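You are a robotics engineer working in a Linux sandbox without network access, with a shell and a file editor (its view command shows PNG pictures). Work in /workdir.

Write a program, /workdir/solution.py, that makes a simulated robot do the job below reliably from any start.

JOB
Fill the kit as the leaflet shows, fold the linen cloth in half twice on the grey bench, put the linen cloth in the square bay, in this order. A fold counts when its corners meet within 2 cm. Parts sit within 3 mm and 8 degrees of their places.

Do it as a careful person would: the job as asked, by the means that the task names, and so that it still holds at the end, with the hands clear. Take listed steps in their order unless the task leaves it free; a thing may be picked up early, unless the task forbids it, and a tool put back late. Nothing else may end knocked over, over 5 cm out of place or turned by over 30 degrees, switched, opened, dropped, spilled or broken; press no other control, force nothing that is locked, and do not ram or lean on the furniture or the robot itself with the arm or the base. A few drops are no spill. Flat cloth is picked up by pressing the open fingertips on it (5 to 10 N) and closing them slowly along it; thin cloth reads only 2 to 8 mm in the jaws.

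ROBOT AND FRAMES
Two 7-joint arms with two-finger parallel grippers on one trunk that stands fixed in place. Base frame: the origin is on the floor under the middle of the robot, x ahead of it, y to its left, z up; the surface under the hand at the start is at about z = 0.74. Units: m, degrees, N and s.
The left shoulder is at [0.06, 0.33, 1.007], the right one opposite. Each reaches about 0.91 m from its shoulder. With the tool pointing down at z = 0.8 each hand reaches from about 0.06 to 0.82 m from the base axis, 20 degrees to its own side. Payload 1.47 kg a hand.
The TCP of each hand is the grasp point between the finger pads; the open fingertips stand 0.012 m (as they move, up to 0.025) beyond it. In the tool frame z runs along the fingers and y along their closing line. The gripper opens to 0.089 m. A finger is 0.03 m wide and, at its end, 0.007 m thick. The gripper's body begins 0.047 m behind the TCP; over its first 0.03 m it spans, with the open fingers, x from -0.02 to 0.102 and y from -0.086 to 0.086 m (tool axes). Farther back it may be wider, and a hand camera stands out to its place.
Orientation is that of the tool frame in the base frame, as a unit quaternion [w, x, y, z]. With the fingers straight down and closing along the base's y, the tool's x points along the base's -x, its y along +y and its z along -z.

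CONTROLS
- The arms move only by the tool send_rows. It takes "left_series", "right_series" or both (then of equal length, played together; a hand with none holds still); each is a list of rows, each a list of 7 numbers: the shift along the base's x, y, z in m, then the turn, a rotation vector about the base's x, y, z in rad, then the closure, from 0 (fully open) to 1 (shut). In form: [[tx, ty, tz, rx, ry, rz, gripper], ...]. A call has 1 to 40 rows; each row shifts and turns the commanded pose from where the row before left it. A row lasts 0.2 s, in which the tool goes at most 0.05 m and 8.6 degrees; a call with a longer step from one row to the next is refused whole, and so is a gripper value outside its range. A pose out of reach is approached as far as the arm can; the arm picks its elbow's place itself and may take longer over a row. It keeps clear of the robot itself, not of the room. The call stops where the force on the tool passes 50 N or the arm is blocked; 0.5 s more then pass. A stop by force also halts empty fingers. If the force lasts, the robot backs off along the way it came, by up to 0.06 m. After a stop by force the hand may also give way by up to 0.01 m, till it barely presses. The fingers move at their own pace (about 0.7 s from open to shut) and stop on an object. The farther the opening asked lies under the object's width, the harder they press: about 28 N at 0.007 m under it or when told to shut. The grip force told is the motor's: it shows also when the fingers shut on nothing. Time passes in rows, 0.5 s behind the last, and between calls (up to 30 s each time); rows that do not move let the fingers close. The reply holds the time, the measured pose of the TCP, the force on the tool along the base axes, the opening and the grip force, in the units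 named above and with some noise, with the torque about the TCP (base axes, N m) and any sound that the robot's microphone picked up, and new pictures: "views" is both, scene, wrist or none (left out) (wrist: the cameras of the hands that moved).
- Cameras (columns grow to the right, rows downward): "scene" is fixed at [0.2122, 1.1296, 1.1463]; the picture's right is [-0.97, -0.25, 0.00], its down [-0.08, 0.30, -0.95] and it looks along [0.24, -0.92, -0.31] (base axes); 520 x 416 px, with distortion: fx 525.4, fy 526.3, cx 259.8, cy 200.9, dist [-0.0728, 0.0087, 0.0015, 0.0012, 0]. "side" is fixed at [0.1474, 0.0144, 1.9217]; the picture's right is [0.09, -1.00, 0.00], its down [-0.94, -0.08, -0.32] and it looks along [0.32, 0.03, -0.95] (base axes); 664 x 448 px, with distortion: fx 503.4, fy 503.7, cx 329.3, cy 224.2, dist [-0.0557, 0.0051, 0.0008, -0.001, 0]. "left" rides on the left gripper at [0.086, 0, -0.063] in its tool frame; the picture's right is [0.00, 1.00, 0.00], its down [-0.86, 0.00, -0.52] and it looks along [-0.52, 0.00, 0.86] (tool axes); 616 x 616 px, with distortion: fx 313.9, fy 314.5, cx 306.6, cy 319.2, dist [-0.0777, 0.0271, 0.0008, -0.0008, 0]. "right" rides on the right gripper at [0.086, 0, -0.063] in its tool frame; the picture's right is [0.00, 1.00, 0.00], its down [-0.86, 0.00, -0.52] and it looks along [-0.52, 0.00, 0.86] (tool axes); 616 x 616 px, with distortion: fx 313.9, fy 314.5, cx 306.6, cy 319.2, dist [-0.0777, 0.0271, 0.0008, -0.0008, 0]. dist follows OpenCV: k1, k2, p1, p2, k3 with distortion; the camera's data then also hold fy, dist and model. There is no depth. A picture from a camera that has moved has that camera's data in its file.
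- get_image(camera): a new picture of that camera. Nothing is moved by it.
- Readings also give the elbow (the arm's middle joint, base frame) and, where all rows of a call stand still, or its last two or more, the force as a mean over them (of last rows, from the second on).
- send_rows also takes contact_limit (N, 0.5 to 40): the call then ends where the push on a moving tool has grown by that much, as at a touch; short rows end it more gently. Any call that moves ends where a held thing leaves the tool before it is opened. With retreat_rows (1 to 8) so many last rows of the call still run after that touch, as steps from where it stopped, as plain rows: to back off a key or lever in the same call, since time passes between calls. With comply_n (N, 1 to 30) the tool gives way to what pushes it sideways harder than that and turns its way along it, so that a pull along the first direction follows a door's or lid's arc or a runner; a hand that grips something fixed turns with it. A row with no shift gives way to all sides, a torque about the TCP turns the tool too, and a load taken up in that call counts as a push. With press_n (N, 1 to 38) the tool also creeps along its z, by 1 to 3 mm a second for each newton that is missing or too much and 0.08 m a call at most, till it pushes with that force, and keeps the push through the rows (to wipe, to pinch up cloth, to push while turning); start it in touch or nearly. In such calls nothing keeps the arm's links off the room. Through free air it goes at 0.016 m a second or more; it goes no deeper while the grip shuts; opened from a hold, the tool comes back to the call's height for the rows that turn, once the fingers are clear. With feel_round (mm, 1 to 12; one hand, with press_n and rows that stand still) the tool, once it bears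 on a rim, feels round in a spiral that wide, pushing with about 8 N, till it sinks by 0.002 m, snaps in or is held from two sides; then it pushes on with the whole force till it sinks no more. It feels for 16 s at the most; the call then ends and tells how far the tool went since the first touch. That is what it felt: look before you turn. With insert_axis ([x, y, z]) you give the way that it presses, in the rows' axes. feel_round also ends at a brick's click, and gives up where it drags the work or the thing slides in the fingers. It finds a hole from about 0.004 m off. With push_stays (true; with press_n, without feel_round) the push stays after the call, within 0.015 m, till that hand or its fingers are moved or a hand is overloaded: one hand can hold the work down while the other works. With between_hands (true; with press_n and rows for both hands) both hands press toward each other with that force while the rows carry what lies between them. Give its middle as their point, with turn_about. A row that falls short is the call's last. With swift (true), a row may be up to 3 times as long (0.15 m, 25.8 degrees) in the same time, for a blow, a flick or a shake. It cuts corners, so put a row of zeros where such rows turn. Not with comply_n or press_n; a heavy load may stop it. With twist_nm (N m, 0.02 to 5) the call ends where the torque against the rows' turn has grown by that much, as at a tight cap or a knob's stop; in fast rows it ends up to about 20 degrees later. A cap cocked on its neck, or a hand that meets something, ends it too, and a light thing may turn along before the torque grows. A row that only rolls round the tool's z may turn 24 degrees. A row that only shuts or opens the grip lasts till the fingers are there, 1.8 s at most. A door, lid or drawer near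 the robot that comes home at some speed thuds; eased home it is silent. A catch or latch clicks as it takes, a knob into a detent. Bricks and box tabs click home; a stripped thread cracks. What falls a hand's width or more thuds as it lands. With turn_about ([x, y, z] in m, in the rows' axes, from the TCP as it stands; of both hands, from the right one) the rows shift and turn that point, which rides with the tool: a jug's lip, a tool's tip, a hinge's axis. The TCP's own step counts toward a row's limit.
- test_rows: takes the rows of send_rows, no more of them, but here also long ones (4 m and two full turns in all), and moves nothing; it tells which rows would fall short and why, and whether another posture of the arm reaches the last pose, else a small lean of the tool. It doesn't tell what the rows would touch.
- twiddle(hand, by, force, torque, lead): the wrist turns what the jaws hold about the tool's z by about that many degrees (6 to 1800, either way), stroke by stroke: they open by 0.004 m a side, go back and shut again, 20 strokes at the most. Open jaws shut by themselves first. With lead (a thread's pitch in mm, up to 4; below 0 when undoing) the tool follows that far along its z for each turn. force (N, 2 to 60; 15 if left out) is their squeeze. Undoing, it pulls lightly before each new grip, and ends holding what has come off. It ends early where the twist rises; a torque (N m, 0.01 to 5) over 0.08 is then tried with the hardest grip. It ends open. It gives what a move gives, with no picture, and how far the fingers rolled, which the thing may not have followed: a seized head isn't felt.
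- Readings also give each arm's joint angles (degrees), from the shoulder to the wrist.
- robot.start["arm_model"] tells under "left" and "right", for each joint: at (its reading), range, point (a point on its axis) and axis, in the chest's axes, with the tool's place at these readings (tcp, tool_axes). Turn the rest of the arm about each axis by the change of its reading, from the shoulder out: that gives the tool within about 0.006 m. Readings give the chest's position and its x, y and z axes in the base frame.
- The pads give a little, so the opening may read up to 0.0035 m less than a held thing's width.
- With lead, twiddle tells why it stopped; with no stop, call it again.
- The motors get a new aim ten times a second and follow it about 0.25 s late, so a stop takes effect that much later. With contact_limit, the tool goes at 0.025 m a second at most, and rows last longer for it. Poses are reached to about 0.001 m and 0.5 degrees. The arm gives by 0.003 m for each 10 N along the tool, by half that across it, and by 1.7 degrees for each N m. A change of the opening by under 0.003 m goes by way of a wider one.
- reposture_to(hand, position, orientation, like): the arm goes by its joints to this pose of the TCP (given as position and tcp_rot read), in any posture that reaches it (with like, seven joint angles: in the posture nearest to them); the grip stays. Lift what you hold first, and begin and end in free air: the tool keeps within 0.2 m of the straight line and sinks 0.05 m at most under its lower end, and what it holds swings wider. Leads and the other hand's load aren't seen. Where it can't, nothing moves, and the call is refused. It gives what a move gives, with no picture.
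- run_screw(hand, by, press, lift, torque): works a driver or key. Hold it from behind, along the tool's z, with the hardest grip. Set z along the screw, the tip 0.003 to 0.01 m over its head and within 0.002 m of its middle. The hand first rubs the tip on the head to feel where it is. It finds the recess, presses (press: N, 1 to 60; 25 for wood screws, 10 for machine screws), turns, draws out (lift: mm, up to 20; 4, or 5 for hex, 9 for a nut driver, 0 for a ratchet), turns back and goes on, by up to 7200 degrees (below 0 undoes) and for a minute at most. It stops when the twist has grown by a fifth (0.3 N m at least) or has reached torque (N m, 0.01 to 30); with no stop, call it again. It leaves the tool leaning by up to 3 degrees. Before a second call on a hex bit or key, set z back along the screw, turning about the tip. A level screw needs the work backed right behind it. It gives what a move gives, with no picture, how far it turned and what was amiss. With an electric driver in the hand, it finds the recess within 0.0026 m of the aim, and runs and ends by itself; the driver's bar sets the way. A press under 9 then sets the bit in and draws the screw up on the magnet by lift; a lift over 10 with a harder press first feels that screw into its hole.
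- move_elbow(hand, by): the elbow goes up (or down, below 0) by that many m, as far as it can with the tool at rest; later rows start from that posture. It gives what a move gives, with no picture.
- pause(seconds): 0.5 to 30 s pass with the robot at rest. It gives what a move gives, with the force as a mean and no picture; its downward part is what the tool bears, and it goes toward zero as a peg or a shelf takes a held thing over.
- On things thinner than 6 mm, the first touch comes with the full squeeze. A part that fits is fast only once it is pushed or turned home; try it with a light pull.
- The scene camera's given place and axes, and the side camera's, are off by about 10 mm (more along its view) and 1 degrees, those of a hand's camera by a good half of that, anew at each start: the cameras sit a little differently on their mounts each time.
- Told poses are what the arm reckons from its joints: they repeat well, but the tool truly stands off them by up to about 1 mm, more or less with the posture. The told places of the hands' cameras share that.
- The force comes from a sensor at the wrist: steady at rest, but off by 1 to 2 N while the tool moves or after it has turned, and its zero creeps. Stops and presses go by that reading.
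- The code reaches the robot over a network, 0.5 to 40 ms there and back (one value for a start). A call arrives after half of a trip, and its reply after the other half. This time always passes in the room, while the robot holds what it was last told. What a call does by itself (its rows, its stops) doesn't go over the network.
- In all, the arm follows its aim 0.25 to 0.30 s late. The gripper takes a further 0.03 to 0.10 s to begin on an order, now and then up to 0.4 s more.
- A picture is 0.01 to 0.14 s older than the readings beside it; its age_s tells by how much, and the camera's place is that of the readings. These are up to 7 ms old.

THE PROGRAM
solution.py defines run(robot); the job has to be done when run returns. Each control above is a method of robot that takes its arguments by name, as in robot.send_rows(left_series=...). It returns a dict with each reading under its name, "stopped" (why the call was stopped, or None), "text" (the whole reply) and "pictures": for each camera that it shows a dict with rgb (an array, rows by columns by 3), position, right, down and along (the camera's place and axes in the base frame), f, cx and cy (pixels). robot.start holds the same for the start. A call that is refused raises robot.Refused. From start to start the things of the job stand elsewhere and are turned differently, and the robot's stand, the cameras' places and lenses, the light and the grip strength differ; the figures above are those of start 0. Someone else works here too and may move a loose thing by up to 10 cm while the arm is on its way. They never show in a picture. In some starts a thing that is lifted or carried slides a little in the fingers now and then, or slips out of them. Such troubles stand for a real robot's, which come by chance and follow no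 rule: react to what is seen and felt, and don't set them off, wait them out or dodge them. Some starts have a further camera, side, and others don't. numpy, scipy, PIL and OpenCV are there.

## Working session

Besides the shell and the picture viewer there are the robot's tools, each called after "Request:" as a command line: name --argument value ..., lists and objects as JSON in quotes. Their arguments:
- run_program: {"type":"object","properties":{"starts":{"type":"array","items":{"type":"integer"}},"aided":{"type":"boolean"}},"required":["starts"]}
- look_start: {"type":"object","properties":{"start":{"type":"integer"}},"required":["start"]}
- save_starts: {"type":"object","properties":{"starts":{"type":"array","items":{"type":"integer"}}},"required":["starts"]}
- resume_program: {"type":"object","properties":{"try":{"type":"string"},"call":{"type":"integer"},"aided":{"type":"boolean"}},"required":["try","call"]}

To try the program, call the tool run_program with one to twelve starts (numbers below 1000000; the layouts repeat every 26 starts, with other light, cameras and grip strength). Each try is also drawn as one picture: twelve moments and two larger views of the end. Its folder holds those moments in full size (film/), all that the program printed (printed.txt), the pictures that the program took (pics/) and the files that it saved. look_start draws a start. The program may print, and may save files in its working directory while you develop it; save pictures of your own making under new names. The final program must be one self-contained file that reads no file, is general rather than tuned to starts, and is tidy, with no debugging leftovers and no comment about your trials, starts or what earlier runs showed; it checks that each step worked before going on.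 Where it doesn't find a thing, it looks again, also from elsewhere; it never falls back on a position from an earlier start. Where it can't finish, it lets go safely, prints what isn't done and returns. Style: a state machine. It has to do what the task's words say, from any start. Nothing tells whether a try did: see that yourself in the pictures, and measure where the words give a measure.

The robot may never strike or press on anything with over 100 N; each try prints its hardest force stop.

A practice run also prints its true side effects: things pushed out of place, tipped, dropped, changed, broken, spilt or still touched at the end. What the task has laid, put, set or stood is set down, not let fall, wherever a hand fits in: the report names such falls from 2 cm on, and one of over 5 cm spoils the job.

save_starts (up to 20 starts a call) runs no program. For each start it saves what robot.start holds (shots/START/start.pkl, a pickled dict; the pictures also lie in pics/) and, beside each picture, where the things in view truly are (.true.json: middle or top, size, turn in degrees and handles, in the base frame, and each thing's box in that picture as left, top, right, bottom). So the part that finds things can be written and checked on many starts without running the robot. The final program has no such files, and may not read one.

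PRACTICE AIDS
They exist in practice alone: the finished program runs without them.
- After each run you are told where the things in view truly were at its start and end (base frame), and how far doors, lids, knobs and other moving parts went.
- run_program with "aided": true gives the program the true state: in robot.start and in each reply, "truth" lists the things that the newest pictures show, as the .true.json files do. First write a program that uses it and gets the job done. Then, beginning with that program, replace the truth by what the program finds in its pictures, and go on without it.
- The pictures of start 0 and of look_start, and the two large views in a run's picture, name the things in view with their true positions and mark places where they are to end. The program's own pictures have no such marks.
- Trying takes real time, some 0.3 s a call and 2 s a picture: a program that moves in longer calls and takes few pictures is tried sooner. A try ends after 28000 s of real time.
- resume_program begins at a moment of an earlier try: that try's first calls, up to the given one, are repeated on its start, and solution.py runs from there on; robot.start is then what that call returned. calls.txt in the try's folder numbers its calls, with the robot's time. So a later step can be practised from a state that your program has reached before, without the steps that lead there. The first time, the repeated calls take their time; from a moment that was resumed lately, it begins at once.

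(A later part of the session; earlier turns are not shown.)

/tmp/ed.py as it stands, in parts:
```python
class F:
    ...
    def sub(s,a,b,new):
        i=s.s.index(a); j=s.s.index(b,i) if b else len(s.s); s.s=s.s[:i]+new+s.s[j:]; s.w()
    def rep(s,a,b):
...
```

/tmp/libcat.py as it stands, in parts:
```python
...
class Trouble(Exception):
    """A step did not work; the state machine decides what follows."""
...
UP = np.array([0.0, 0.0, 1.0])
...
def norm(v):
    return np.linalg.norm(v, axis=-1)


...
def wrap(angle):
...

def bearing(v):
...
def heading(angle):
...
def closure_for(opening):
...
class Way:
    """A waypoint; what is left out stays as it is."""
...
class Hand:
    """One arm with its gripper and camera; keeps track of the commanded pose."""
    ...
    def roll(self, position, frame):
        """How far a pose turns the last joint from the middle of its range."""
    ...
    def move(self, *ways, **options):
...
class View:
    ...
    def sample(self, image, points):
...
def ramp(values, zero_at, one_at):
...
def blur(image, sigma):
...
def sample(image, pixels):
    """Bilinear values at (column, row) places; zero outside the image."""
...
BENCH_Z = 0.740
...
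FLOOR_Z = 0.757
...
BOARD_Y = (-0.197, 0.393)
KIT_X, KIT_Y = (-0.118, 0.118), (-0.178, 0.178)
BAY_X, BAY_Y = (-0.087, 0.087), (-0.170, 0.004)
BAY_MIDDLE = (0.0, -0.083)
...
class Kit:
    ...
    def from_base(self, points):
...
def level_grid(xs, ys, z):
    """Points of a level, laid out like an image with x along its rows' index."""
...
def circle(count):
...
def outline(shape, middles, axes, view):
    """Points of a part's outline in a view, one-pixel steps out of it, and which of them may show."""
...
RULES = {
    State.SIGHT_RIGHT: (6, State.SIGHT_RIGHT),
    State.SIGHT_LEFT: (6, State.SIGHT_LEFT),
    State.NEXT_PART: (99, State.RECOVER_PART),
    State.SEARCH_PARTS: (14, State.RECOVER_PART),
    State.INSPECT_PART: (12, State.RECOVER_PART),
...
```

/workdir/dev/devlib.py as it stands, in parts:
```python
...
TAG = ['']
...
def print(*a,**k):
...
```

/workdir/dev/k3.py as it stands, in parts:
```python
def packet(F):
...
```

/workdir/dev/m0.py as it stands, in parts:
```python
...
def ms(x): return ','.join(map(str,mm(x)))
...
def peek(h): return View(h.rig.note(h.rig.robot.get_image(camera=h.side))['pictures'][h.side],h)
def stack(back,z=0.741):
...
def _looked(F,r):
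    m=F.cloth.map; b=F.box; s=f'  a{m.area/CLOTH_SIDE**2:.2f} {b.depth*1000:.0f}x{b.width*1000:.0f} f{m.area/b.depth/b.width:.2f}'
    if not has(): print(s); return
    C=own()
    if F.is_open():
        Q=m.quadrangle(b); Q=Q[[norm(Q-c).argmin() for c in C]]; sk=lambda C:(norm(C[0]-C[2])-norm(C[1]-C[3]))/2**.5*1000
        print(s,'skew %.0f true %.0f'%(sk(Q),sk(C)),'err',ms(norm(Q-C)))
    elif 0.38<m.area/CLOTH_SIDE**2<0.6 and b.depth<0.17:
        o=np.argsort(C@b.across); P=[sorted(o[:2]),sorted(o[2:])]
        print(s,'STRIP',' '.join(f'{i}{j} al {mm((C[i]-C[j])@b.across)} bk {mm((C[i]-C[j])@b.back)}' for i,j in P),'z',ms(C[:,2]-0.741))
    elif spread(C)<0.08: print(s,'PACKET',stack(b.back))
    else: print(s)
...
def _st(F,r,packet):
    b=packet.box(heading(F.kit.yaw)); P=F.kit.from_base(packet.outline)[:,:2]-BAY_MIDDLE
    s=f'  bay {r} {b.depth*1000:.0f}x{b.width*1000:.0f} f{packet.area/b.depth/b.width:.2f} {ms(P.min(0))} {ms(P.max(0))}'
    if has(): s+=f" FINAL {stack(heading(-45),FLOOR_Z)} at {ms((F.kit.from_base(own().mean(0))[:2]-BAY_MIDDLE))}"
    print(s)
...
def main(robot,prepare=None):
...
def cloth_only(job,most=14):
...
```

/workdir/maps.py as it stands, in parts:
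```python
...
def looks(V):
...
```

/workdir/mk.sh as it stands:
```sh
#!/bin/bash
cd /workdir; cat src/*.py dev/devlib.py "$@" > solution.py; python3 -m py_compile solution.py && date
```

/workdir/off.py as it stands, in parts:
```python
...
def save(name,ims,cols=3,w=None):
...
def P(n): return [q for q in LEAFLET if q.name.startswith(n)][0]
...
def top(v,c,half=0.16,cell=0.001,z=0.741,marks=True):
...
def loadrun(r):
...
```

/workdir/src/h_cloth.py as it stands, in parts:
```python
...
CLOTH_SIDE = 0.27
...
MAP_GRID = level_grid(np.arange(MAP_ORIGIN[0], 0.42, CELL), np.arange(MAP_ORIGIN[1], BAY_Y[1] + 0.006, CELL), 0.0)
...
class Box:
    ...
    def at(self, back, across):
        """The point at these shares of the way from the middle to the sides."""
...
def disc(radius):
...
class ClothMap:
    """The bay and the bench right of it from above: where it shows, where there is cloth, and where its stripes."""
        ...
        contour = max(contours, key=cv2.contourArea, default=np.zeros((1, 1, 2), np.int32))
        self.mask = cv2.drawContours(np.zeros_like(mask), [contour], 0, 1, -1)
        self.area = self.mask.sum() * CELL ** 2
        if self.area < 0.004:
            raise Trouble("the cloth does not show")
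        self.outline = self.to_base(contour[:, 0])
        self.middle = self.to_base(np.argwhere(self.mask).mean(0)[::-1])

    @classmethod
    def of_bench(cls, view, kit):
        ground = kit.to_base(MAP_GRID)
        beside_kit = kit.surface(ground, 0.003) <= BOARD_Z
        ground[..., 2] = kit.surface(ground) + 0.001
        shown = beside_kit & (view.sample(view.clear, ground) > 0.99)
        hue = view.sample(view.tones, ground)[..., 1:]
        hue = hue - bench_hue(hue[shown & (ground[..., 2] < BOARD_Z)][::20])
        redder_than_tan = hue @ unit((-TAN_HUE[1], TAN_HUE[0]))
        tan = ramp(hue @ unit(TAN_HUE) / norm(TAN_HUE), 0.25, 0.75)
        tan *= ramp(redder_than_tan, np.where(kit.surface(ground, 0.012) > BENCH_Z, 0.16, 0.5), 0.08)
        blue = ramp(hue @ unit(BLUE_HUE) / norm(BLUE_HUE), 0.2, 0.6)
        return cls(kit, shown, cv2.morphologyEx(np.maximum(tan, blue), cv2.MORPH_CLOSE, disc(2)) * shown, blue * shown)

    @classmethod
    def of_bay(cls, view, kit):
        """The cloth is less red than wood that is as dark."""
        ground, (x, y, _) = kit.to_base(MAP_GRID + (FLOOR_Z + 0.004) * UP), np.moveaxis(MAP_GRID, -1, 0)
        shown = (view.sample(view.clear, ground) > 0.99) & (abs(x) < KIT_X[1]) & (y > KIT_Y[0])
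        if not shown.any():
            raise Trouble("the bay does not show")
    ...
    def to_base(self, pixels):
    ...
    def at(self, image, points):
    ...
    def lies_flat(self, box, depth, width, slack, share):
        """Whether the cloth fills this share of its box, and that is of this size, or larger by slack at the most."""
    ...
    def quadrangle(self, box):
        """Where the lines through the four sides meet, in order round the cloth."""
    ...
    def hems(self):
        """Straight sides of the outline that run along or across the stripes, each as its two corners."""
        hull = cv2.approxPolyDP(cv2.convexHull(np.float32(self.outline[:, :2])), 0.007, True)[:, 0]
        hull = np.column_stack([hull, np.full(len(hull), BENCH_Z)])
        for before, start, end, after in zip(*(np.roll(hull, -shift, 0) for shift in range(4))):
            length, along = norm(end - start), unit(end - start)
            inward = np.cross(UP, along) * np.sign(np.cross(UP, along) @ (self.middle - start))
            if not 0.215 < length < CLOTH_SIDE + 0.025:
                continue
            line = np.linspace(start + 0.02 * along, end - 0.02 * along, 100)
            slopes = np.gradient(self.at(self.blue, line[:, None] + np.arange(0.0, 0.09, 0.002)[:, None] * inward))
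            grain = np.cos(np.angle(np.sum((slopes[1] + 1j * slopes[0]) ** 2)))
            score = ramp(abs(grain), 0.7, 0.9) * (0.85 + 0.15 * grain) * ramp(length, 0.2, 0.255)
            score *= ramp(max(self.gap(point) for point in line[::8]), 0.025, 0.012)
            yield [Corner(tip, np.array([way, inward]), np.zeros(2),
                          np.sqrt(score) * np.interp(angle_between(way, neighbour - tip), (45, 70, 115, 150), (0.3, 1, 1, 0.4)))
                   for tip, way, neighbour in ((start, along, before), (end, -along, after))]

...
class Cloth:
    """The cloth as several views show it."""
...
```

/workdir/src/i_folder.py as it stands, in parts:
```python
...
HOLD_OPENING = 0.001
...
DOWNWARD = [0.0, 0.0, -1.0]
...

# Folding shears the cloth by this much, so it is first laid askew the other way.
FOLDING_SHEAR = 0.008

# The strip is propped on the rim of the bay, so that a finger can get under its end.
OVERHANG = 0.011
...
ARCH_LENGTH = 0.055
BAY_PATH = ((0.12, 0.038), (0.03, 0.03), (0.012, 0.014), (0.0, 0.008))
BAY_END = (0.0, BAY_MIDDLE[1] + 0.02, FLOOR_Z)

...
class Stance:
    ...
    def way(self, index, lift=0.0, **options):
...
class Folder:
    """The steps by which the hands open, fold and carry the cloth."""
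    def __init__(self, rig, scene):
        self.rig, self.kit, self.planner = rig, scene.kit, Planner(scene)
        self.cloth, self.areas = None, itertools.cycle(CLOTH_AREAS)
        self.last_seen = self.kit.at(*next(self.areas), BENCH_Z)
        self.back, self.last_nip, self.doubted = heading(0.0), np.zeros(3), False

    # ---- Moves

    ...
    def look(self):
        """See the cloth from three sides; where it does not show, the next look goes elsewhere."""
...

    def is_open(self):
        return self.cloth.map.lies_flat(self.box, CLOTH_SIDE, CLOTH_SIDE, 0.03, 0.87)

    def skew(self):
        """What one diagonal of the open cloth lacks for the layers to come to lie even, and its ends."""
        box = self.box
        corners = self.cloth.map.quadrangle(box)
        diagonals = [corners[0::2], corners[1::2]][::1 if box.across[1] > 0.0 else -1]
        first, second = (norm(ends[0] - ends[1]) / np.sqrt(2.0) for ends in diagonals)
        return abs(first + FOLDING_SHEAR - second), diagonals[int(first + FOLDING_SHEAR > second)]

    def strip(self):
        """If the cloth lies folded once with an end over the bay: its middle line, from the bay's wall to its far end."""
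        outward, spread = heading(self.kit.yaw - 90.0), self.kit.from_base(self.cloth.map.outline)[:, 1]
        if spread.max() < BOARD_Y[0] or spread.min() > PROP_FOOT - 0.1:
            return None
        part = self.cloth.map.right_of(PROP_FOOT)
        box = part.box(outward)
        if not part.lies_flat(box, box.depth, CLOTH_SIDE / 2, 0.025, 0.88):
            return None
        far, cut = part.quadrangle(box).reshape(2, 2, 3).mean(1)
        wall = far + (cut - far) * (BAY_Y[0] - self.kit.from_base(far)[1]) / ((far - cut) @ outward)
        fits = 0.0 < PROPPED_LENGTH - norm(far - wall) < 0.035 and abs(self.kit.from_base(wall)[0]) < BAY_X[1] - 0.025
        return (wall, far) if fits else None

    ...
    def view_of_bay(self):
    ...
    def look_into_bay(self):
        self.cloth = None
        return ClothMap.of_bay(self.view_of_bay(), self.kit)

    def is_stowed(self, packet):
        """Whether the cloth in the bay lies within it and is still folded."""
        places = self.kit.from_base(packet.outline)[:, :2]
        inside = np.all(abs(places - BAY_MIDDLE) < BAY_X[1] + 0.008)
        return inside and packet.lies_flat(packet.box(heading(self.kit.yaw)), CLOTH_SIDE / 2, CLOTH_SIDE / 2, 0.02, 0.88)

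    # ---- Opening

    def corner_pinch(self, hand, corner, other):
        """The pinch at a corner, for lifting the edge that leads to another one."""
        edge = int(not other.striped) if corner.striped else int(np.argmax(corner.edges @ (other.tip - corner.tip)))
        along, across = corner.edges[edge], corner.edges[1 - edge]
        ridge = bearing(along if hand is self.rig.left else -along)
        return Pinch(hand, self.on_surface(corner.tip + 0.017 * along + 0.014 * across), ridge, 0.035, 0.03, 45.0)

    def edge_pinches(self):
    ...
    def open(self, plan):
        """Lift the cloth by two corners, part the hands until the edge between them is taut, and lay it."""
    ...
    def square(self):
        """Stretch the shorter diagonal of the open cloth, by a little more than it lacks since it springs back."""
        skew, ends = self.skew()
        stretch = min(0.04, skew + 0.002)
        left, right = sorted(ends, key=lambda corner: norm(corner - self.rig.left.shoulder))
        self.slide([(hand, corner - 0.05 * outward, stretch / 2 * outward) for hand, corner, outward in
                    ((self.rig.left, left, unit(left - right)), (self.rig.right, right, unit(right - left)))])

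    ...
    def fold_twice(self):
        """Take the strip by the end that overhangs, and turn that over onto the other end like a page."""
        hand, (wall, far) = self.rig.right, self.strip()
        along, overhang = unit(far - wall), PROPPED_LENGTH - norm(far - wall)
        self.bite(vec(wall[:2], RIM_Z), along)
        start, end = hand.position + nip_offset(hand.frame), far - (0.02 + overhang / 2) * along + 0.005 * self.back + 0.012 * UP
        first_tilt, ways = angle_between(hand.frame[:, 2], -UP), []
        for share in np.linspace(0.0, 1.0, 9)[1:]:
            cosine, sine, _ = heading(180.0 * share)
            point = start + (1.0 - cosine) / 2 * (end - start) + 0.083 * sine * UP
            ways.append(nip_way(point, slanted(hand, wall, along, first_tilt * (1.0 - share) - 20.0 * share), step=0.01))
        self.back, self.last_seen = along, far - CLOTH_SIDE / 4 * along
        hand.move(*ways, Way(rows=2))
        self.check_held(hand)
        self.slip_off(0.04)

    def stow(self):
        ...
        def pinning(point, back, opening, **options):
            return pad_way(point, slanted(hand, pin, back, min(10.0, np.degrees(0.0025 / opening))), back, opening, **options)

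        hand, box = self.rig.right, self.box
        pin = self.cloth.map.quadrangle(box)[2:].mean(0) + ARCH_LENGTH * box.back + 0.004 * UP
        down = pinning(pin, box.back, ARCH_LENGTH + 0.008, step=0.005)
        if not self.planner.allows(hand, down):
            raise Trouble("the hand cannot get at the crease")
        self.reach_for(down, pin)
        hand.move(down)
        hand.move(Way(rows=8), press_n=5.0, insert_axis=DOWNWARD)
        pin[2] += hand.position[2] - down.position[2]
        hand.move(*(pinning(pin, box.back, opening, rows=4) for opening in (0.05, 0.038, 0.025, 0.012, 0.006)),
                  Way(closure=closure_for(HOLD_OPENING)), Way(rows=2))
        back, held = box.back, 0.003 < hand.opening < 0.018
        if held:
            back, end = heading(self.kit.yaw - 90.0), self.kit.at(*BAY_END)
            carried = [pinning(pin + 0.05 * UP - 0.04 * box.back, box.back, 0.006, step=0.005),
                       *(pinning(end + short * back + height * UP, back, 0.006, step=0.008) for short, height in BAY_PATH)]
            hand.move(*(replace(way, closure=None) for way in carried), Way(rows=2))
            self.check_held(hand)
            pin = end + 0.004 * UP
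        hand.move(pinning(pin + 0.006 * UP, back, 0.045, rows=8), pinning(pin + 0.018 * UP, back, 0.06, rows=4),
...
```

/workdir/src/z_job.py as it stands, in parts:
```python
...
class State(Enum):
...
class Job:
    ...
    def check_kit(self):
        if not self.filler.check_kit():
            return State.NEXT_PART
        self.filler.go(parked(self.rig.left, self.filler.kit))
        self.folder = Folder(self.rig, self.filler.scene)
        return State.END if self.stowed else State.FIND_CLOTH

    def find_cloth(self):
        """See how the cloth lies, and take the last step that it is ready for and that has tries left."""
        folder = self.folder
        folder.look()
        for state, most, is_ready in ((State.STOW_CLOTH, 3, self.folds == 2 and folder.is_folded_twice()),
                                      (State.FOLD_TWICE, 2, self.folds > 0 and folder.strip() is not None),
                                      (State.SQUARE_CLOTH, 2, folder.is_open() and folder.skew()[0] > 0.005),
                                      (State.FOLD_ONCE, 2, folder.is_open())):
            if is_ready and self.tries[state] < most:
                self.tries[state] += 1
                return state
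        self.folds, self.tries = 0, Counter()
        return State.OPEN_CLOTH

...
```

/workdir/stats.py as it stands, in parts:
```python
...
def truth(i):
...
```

View /workdir/v/a.png

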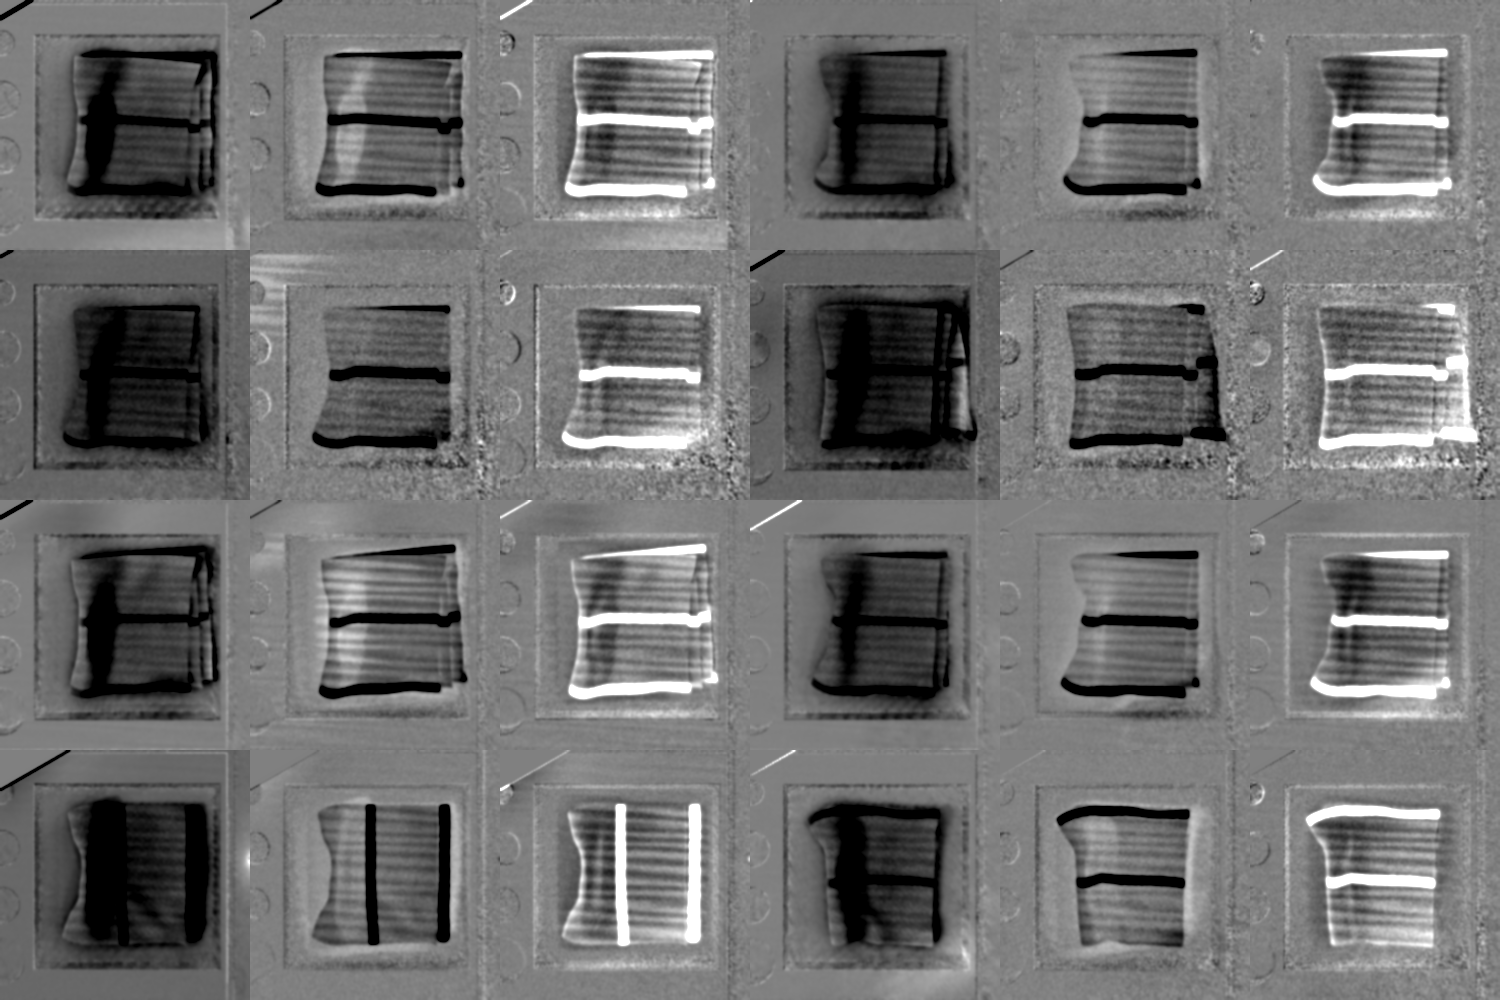

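```bash
cd /workdir; cp -r src src_bak_1525; cat /tmp/ed.py; cat > /tmp/e1.py <<'E'
from ed import F
f=F('h_cloth.py')
f.sub('    @classmethod\n    def of_bay','    @classmethod\n    def agreed','''    @classmethod
    def of_bay(cls, view, empty, kit):
        """Cloth makes the bay darker and less red than it is when empty; a shadow makes it darker and redder."""
        ground, (x, y, _) = kit.to_base(MAP_GRID + (FLOOR_Z + 0.005) * UP), np.moveaxis(MAP_GRID, -1, 0)
        shown = (view.sample(view.clear, ground) > 0.99) & (abs(x) < KIT_X[1]) & (y > BOARD_Y[0])
        rim = shown & (abs(x) > BAY_X[1] + 0.005) & (y > BAY_Y[0])
        if not rim.any():
            raise Trouble("the bay does not show")
        change = blur((empty.sample(empty.tones, ground) - view.sample(view.tones, ground)) @ np.float32([1.0, 3.0, 0.0]), 1.5)
        cloth = cv2.morphologyEx(ramp(change - np.median(change[rim]), 0.18, 0.28) * shown, cv2.MORPH_CLOSE, disc(3))
        return cls(kit, shown, cv2.morphologyEx(cloth, cv2.MORPH_OPEN, disc(4)), np.zeros_like(cloth))

''')
f.rep('''        hull = np.column_stack([hull, np.full(len(hull), BENCH_Z)])
''','''        sides = bearing(hull - np.roll(hull, 1, 0))
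        hull = hull[abs(wrap(np.roll(sides, -1) - sides)) > 18.0]
        hull = np.column_stack([hull, np.full(len(hull), BENCH_Z)])
''')
f=F('i_folder.py')
f.rep('''# Folding shears the cloth by this much, so it is first laid askew the other way.
FOLDING_SHEAR = 0.008

''','')
f.rep('BAY_MIDDLE[1] + 0.02,','BAY_MIDDLE[1] + 0.03,')
f.sub('    def is_open(self):','    def strip(self):','''    def is_open(self):
        cloth, box = self.cloth.map, self.box
        return cloth.lies_flat(box, CLOTH_SIDE, CLOTH_SIDE, 0.03, 0.87) and max(map(cloth.gap, cloth.quadrangle(box))) < 0.018

    def skew(self):
        """How far the open cloth is sheared, and the ends of its shorter diagonal."""
        corners = self.cloth.map.quadrangle(self.box)
        first, second = norm(corners[:2] - corners[2:]) / np.sqrt(2.0)
        return abs(first - second), corners[int(first > second)::2]

''')
f.rep('''by a little more than it lacks since it springs back."""''','''by more than it lacks since it springs back."""''')
f.rep('skew + 0.002','skew + 0.0095')
f.rep('far - (0.02 + overhang / 2) * along + 0.005 * self.back','far - (0.011 + overhang / 2) * along + 0.0015 * self.back')
f.rep('''        self.back, self.last_nip, self.doubted = heading(0.0), np.zeros(3), False
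''','''        self.back, self.last_nip, self.doubted = heading(0.0), np.zeros(3), False
        self.empty_bay = self.view_of_bay()
''')
f.rep('ClothMap.of_bay(self.view_of_bay(), self.kit)','ClothMap.of_bay(self.view_of_bay(), self.empty_bay, self.kit)')
f.rep('min(10.0, np.degrees(0.0025 / opening))','np.degrees(0.0012 / (opening + 0.007))')
f.rep('hand.move(Way(rows=8), press_n=5.0, insert_axis=DOWNWARD)\n        pin','hand.move(Way(rows=8), press_n=8.0, insert_axis=DOWNWARD)\n        pin')
f.sub('        hand.move(*(pinning(pin, box.back, opening, rows=4)','        back, held =','''        for opening in np.linspace(ARCH_LENGTH + 0.008, 0.0, 7)[1:-1]:
            hand.move(pinning(pin, box.back, opening, rows=3))
        hand.move(Way(pinning(pin, box.back, 0.004).position, closure=closure_for(HOLD_OPENING)), Way(rows=2))
''')
f=F('z_job.py')
f.rep('folder.skew()[0] > 0.005),','folder.skew()[0] > most_skew),')
f.rep('''        folder.look()
''','''        folder.look()
        most_skew = 0.014 if self.tries[State.SQUARE_CLOTH] else 0.002
''')
f.rep('''        self.folder = Folder(self.rig, self.filler.scene)
        return State.END if self.stowed else State.FIND_CLOTH
''','''        if self.stowed:
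            return State.END
        self.folder = self.folder or Folder(self.rig, self.filler.scene)
        return State.FIND_CLOTH
''')
E
PYTHONPATH=/tmp python3 /tmp/e1.py
cat > /tmp/bay.py <<'E'
from off import *
from maps import looks
ims=[]
mm=lambda x: np.round(np.asarray(x)*1000).astype(int).tolist()
for s in (3,7,10,11,12,19,21,23):
    V,kit=loadrun(f'105_start{s}'); V=[v for v in V if v.tag in('empty','check_bay')]
    m=ClothMap.of_bay(V[-1],V[-2],kit); b=m.box(heading(kit.yaw)); P=kit.from_base(m.outline)[:,:2]-BAY_MIDDLE
    print(s,mm([b.depth,b.width]),round(m.area/b.depth/b.width,2),mm(P.min(0)),mm(P.max(0)))
    c=kit.at(*BAY_MIDDLE,FLOOR_Z); half,cell=0.125,0.001; im=top(V[-1],c,half,cell,0.762); f=lambda r:(int(round((c[1]+half-r[1])/cell)),int(round((c[0]+half-r[0])/cell)))
    for q in m.outline[::2]: cv2.circle(im,f(q),0,(0,255,0),-1)
    ims.append(im)
save('a',ims,4)
V,kit=loadrun('105_start0')
for L in looks(V)[1:]:
    cl=Cloth(L,kit); C=np.array(L[-1].truth['linen cloth']['own_corners']); nm=lambda p:f'c{norm(C-p).argmin()}:{norm(C-p).min()*1000:.0f}'
    print([(nm(a.tip),nm(b.tip),round(a.score*b.score,2)) for a,b in cl.map.hems()])
E
./py /tmp/bay.py
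```

```text
class F:
    def __init__(s,n): s.p='/workdir/'+(n if '/' in n else 'src/'+n); s.s=open(s.p).read()
    def sub(s,a,b,new):
        i=s.s.index(a); j=s.s.index(b,i) if b else len(s.s); s.s=s.s[:i]+new+s.s[j:]; s.w()
    def rep(s,a,b):
        assert a in s.s, a; s.s=s.s.replace(a,b); s.w()
    def w(s): open(s.p,'w').write(s.s)
3 [148, 151] 0.92 [-73, -92] [75, 60]
7 [171, 143] 0.74 [-94, -80] [77, 63]
10 [164, 158] 0.76 [-92, -94] [72, 64]
11 [170, 160] 0.85 [-95, -103] [74, 59]
12 [152, 151] 0.8 [-75, -93] [82, 57]
19 [171, 140] 0.77 [-95, -75] [76, 65]
21 [144, 141] 0.9 [-71, -80] [73, 61]
23 [148, 134] 0.82 [-75, -66] [72, 69]
[]
[('c0:10', 'c1:94', np.float64(0.71)), ('c2:15', 'c3:6', np.float64(0.7))]
[('c0:45', 'c1:86', np.float64(0.12)), ('c2:19', 'c3:5', np.float64(0.7))]
```

View /workdir/v/a.png

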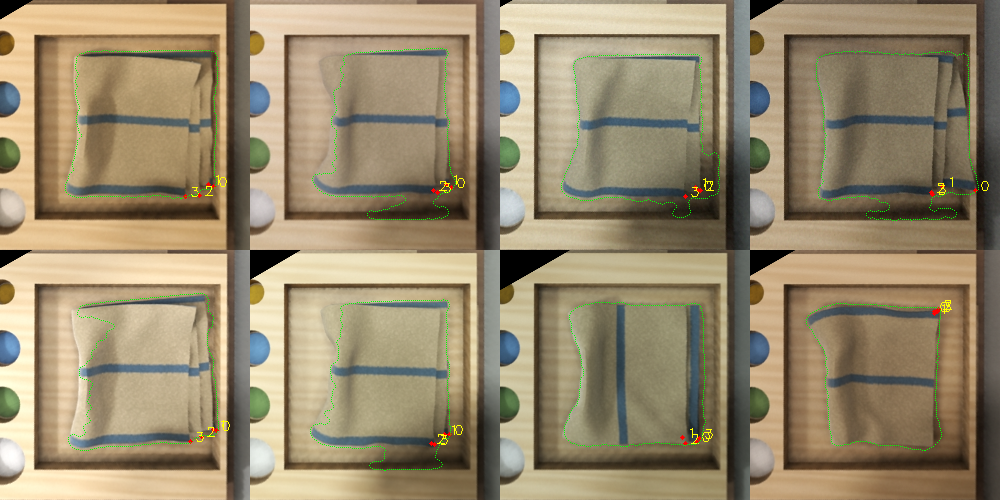

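```bash
cd /workdir; cat > /tmp/e1.py <<'E'
from ed import F
f=F('h_cloth.py')
f.rep('cv2.MORPH_OPEN, disc(4))','cv2.MORPH_OPEN, disc(13))')
f.rep('ramp(change - np.median(change[rim]), 0.18, 0.28)','ramp(change - np.median(change[rim]), 0.19, 0.29)')
f=F('i_folder.py')
f.sub('        inside = np.all(abs(places','\n    # ---- Opening','''        inside = np.all(abs(places - BAY_MIDDLE) < BAY_X[1] + 0.004)
        return inside and packet.area > 0.15 * CLOTH_SIDE ** 2 and np.ptp(places, axis=0).max() < CLOTH_SIDE / 2 + 0.02
''')
E
PYTHONPATH=/tmp python3 /tmp/e1.py; ./py /tmp/bay.py | head -8
cat > dev/m1.py <<'E'
_mv=Hand.move
def mv(h,*w,**k):
    r=_mv(h,*w,**k)
    if TAG[0]=='stow_cloth' and (len(w)>2 or (len(w)==2 and h.closure>0.98)): peek(h); print(f'   {h.opening*1000:.1f}',stack(heading(-90),0.741 if h.position[1]<JOB[0].folder.kit.middle[1]-0.2 else 0.758))
    return r
Hand.move=mv; JOB=[]
def prep(job):
    JOB.append(job); cloth_only(job,9)
    cb0=job.check_bay
    def cb():
        if job.folds==2: job.folder.is_stowed(job.folder.look_into_bay())
        return State.END
    job.check_bay=cb; job.give_up=lambda: State.END
    for s,n in ((State.FOLD_ONCE,1),(State.FOLD_TWICE,2),(State.STOW_CLOTH,1),(State.OPEN_CLOTH,4),(State.DRAPE_CLOTH,1)): RULES[s]=(n,RULES[s][1])
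    for n in ('open_cloth','drape_cloth'):
        def w(f): return lambda: State.END if job.visits[State.FOLD_ONCE,None] else f()
        setattr(job,n,w(getattr(job,n)))
def run(robot): main(robot,prep)
E
python3 - <<'E'
s=open('/workdir/dev/m0.py').read()
s=s.replace("""{b.depth*1000:.0f}x{b.width*1000:.0f} f{packet.area/b.depth/b.width:.2f} {ms(P.min(0))}""","""{ms(np.ptp(P,axis=0))} {ms(P.min(0))}""").replace("stack(heading(-45),FLOOR_Z)","stack(heading(-90),FLOOR_Z)")
s=s.replace("'err',ms(norm(Q-C)))","'xy',ms(norm((Q-C)[:,:2])),'z',ms(C[:,2]-0.741))")
open('/workdir/dev/m0.py','w').write(s)
E
./mk.sh dev/m0.py dev/m1.py
```

```text
3 [148, 144] 0.94 [-73, -92] [75, 53]
7 [170, 124] 0.72 [-94, -77] [77, 47]
10 [150, 156] 0.82 [-79, -93] [71, 63]
11 [171, 154] 0.84 [-94, -101] [74, 58]
12 [149, 133] 0.81 [-72, -92] [81, 40]
19 [169, 126] 0.81 [-94, -74] [75, 52]
21 [145, 139] 0.9 [-71, -79] [73, 61]
23 [148, 130] 0.83 [-75, -65] [72, 66]
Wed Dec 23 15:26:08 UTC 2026
```

```bash
cd /workdir; cat > /tmp/bay2.py <<'E'
from off import *
ims=[]
for s in (3,7,10,11,12,19,21,23):
    V,kit=loadrun(f'105_start{s}'); V=[v for v in V if v.tag in('empty','check_bay')]
    g=kit.to_base(level_grid(-np.arange(-.125,.125,.001),-0.083-np.arange(-.125,.125,.001),0.762))
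    a,b=(v.sample(v.tones,g) for v in V[-2:]); d=blur((a-b)@np.float32([1,3,0]),1.5); d-=np.median(d[10:30,40:200])
    ims+= [cv2.applyColorMap(np.uint8(np.clip(500*d,0,255)),cv2.COLORMAP_JET)[...,::-1]]
save('a',ims,4)
E
./py /tmp/bay2.py; sed -n '/def of_bay/,/def agreed/p' src/h_cloth.py
```

```text
    def of_bay(cls, view, empty, kit):
        """Cloth makes the bay darker and less red than it is when empty; a shadow makes it darker and redder."""
        ground, (x, y, _) = kit.to_base(MAP_GRID + (FLOOR_Z + 0.005) * UP), np.moveaxis(MAP_GRID, -1, 0)
        shown = (view.sample(view.clear, ground) > 0.99) & (abs(x) < KIT_X[1]) & (y > BOARD_Y[0])
        rim = shown & (abs(x) > BAY_X[1] + 0.005) & (y > BAY_Y[0])
        if not rim.any():
            raise Trouble("the bay does not show")
        change = blur((empty.sample(empty.tones, ground) - view.sample(view.tones, ground)) @ np.float32([1.0, 3.0, 0.0]), 1.5)
        cloth = cv2.morphologyEx(ramp(change - np.median(change[rim]), 0.19, 0.29) * shown, cv2.MORPH_CLOSE, disc(3))
        return cls(kit, shown, cv2.morphologyEx(cloth, cv2.MORPH_OPEN, disc(13)), np.zeros_like(cloth))

    @classmethod
    def agreed(cls, maps):
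```

View /workdir/v/a.png

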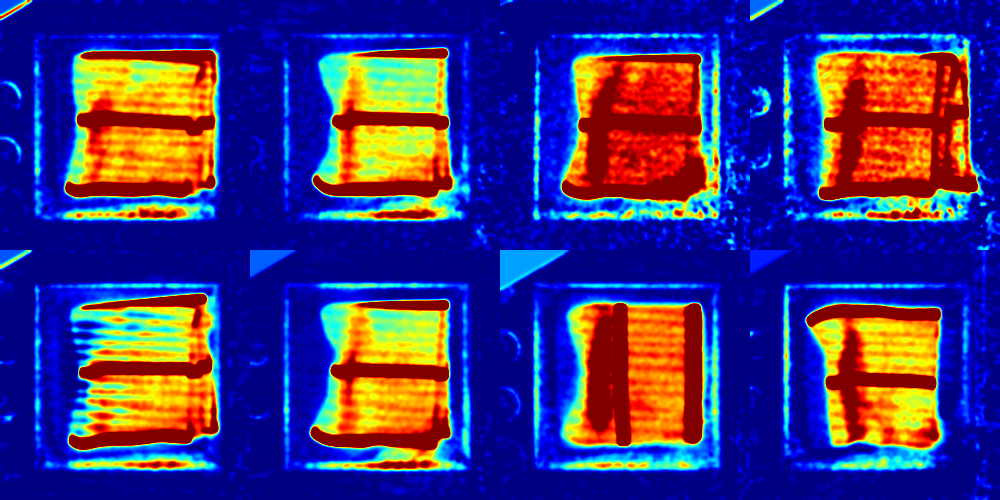

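```bash
cd /workdir; cat > /tmp/e1.py <<'E'
from ed import F
f=F('h_cloth.py')
f.rep('0.0]), 1.5)','0.0]), 2.0)')
f.rep('cv2.morphologyEx(ramp(change - np.median(change[rim]), 0.19, 0.29) * shown, cv2.MORPH_CLOSE, disc(3))','ramp(change - np.median(change[rim]), 0.17, 0.27) * shown')
f.rep('disc(13)','disc(16)')
E
PYTHONPATH=/tmp python3 /tmp/e1.py; ./py /tmp/bay.py | head -8; ./mk.sh dev/m0.py dev/m1.py
```

```text
3 [149, 149] 0.93 [-73, -92] [76, 57]
7 [154, 123] 0.8 [-77, -77] [77, 46]
10 [150, 148] 0.86 [-78, -85] [72, 63]
11 [155, 153] 0.91 [-78, -100] [74, 59]
12 [151, 134] 0.75 [-73, -93] [82, 40]
19 [170, 127] 0.81 [-94, -75] [76, 52]
21 [146, 140] 0.9 [-72, -80] [74, 61]
23 [147, 131] 0.84 [-75, -65] [72, 66]
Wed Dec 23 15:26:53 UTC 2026
```

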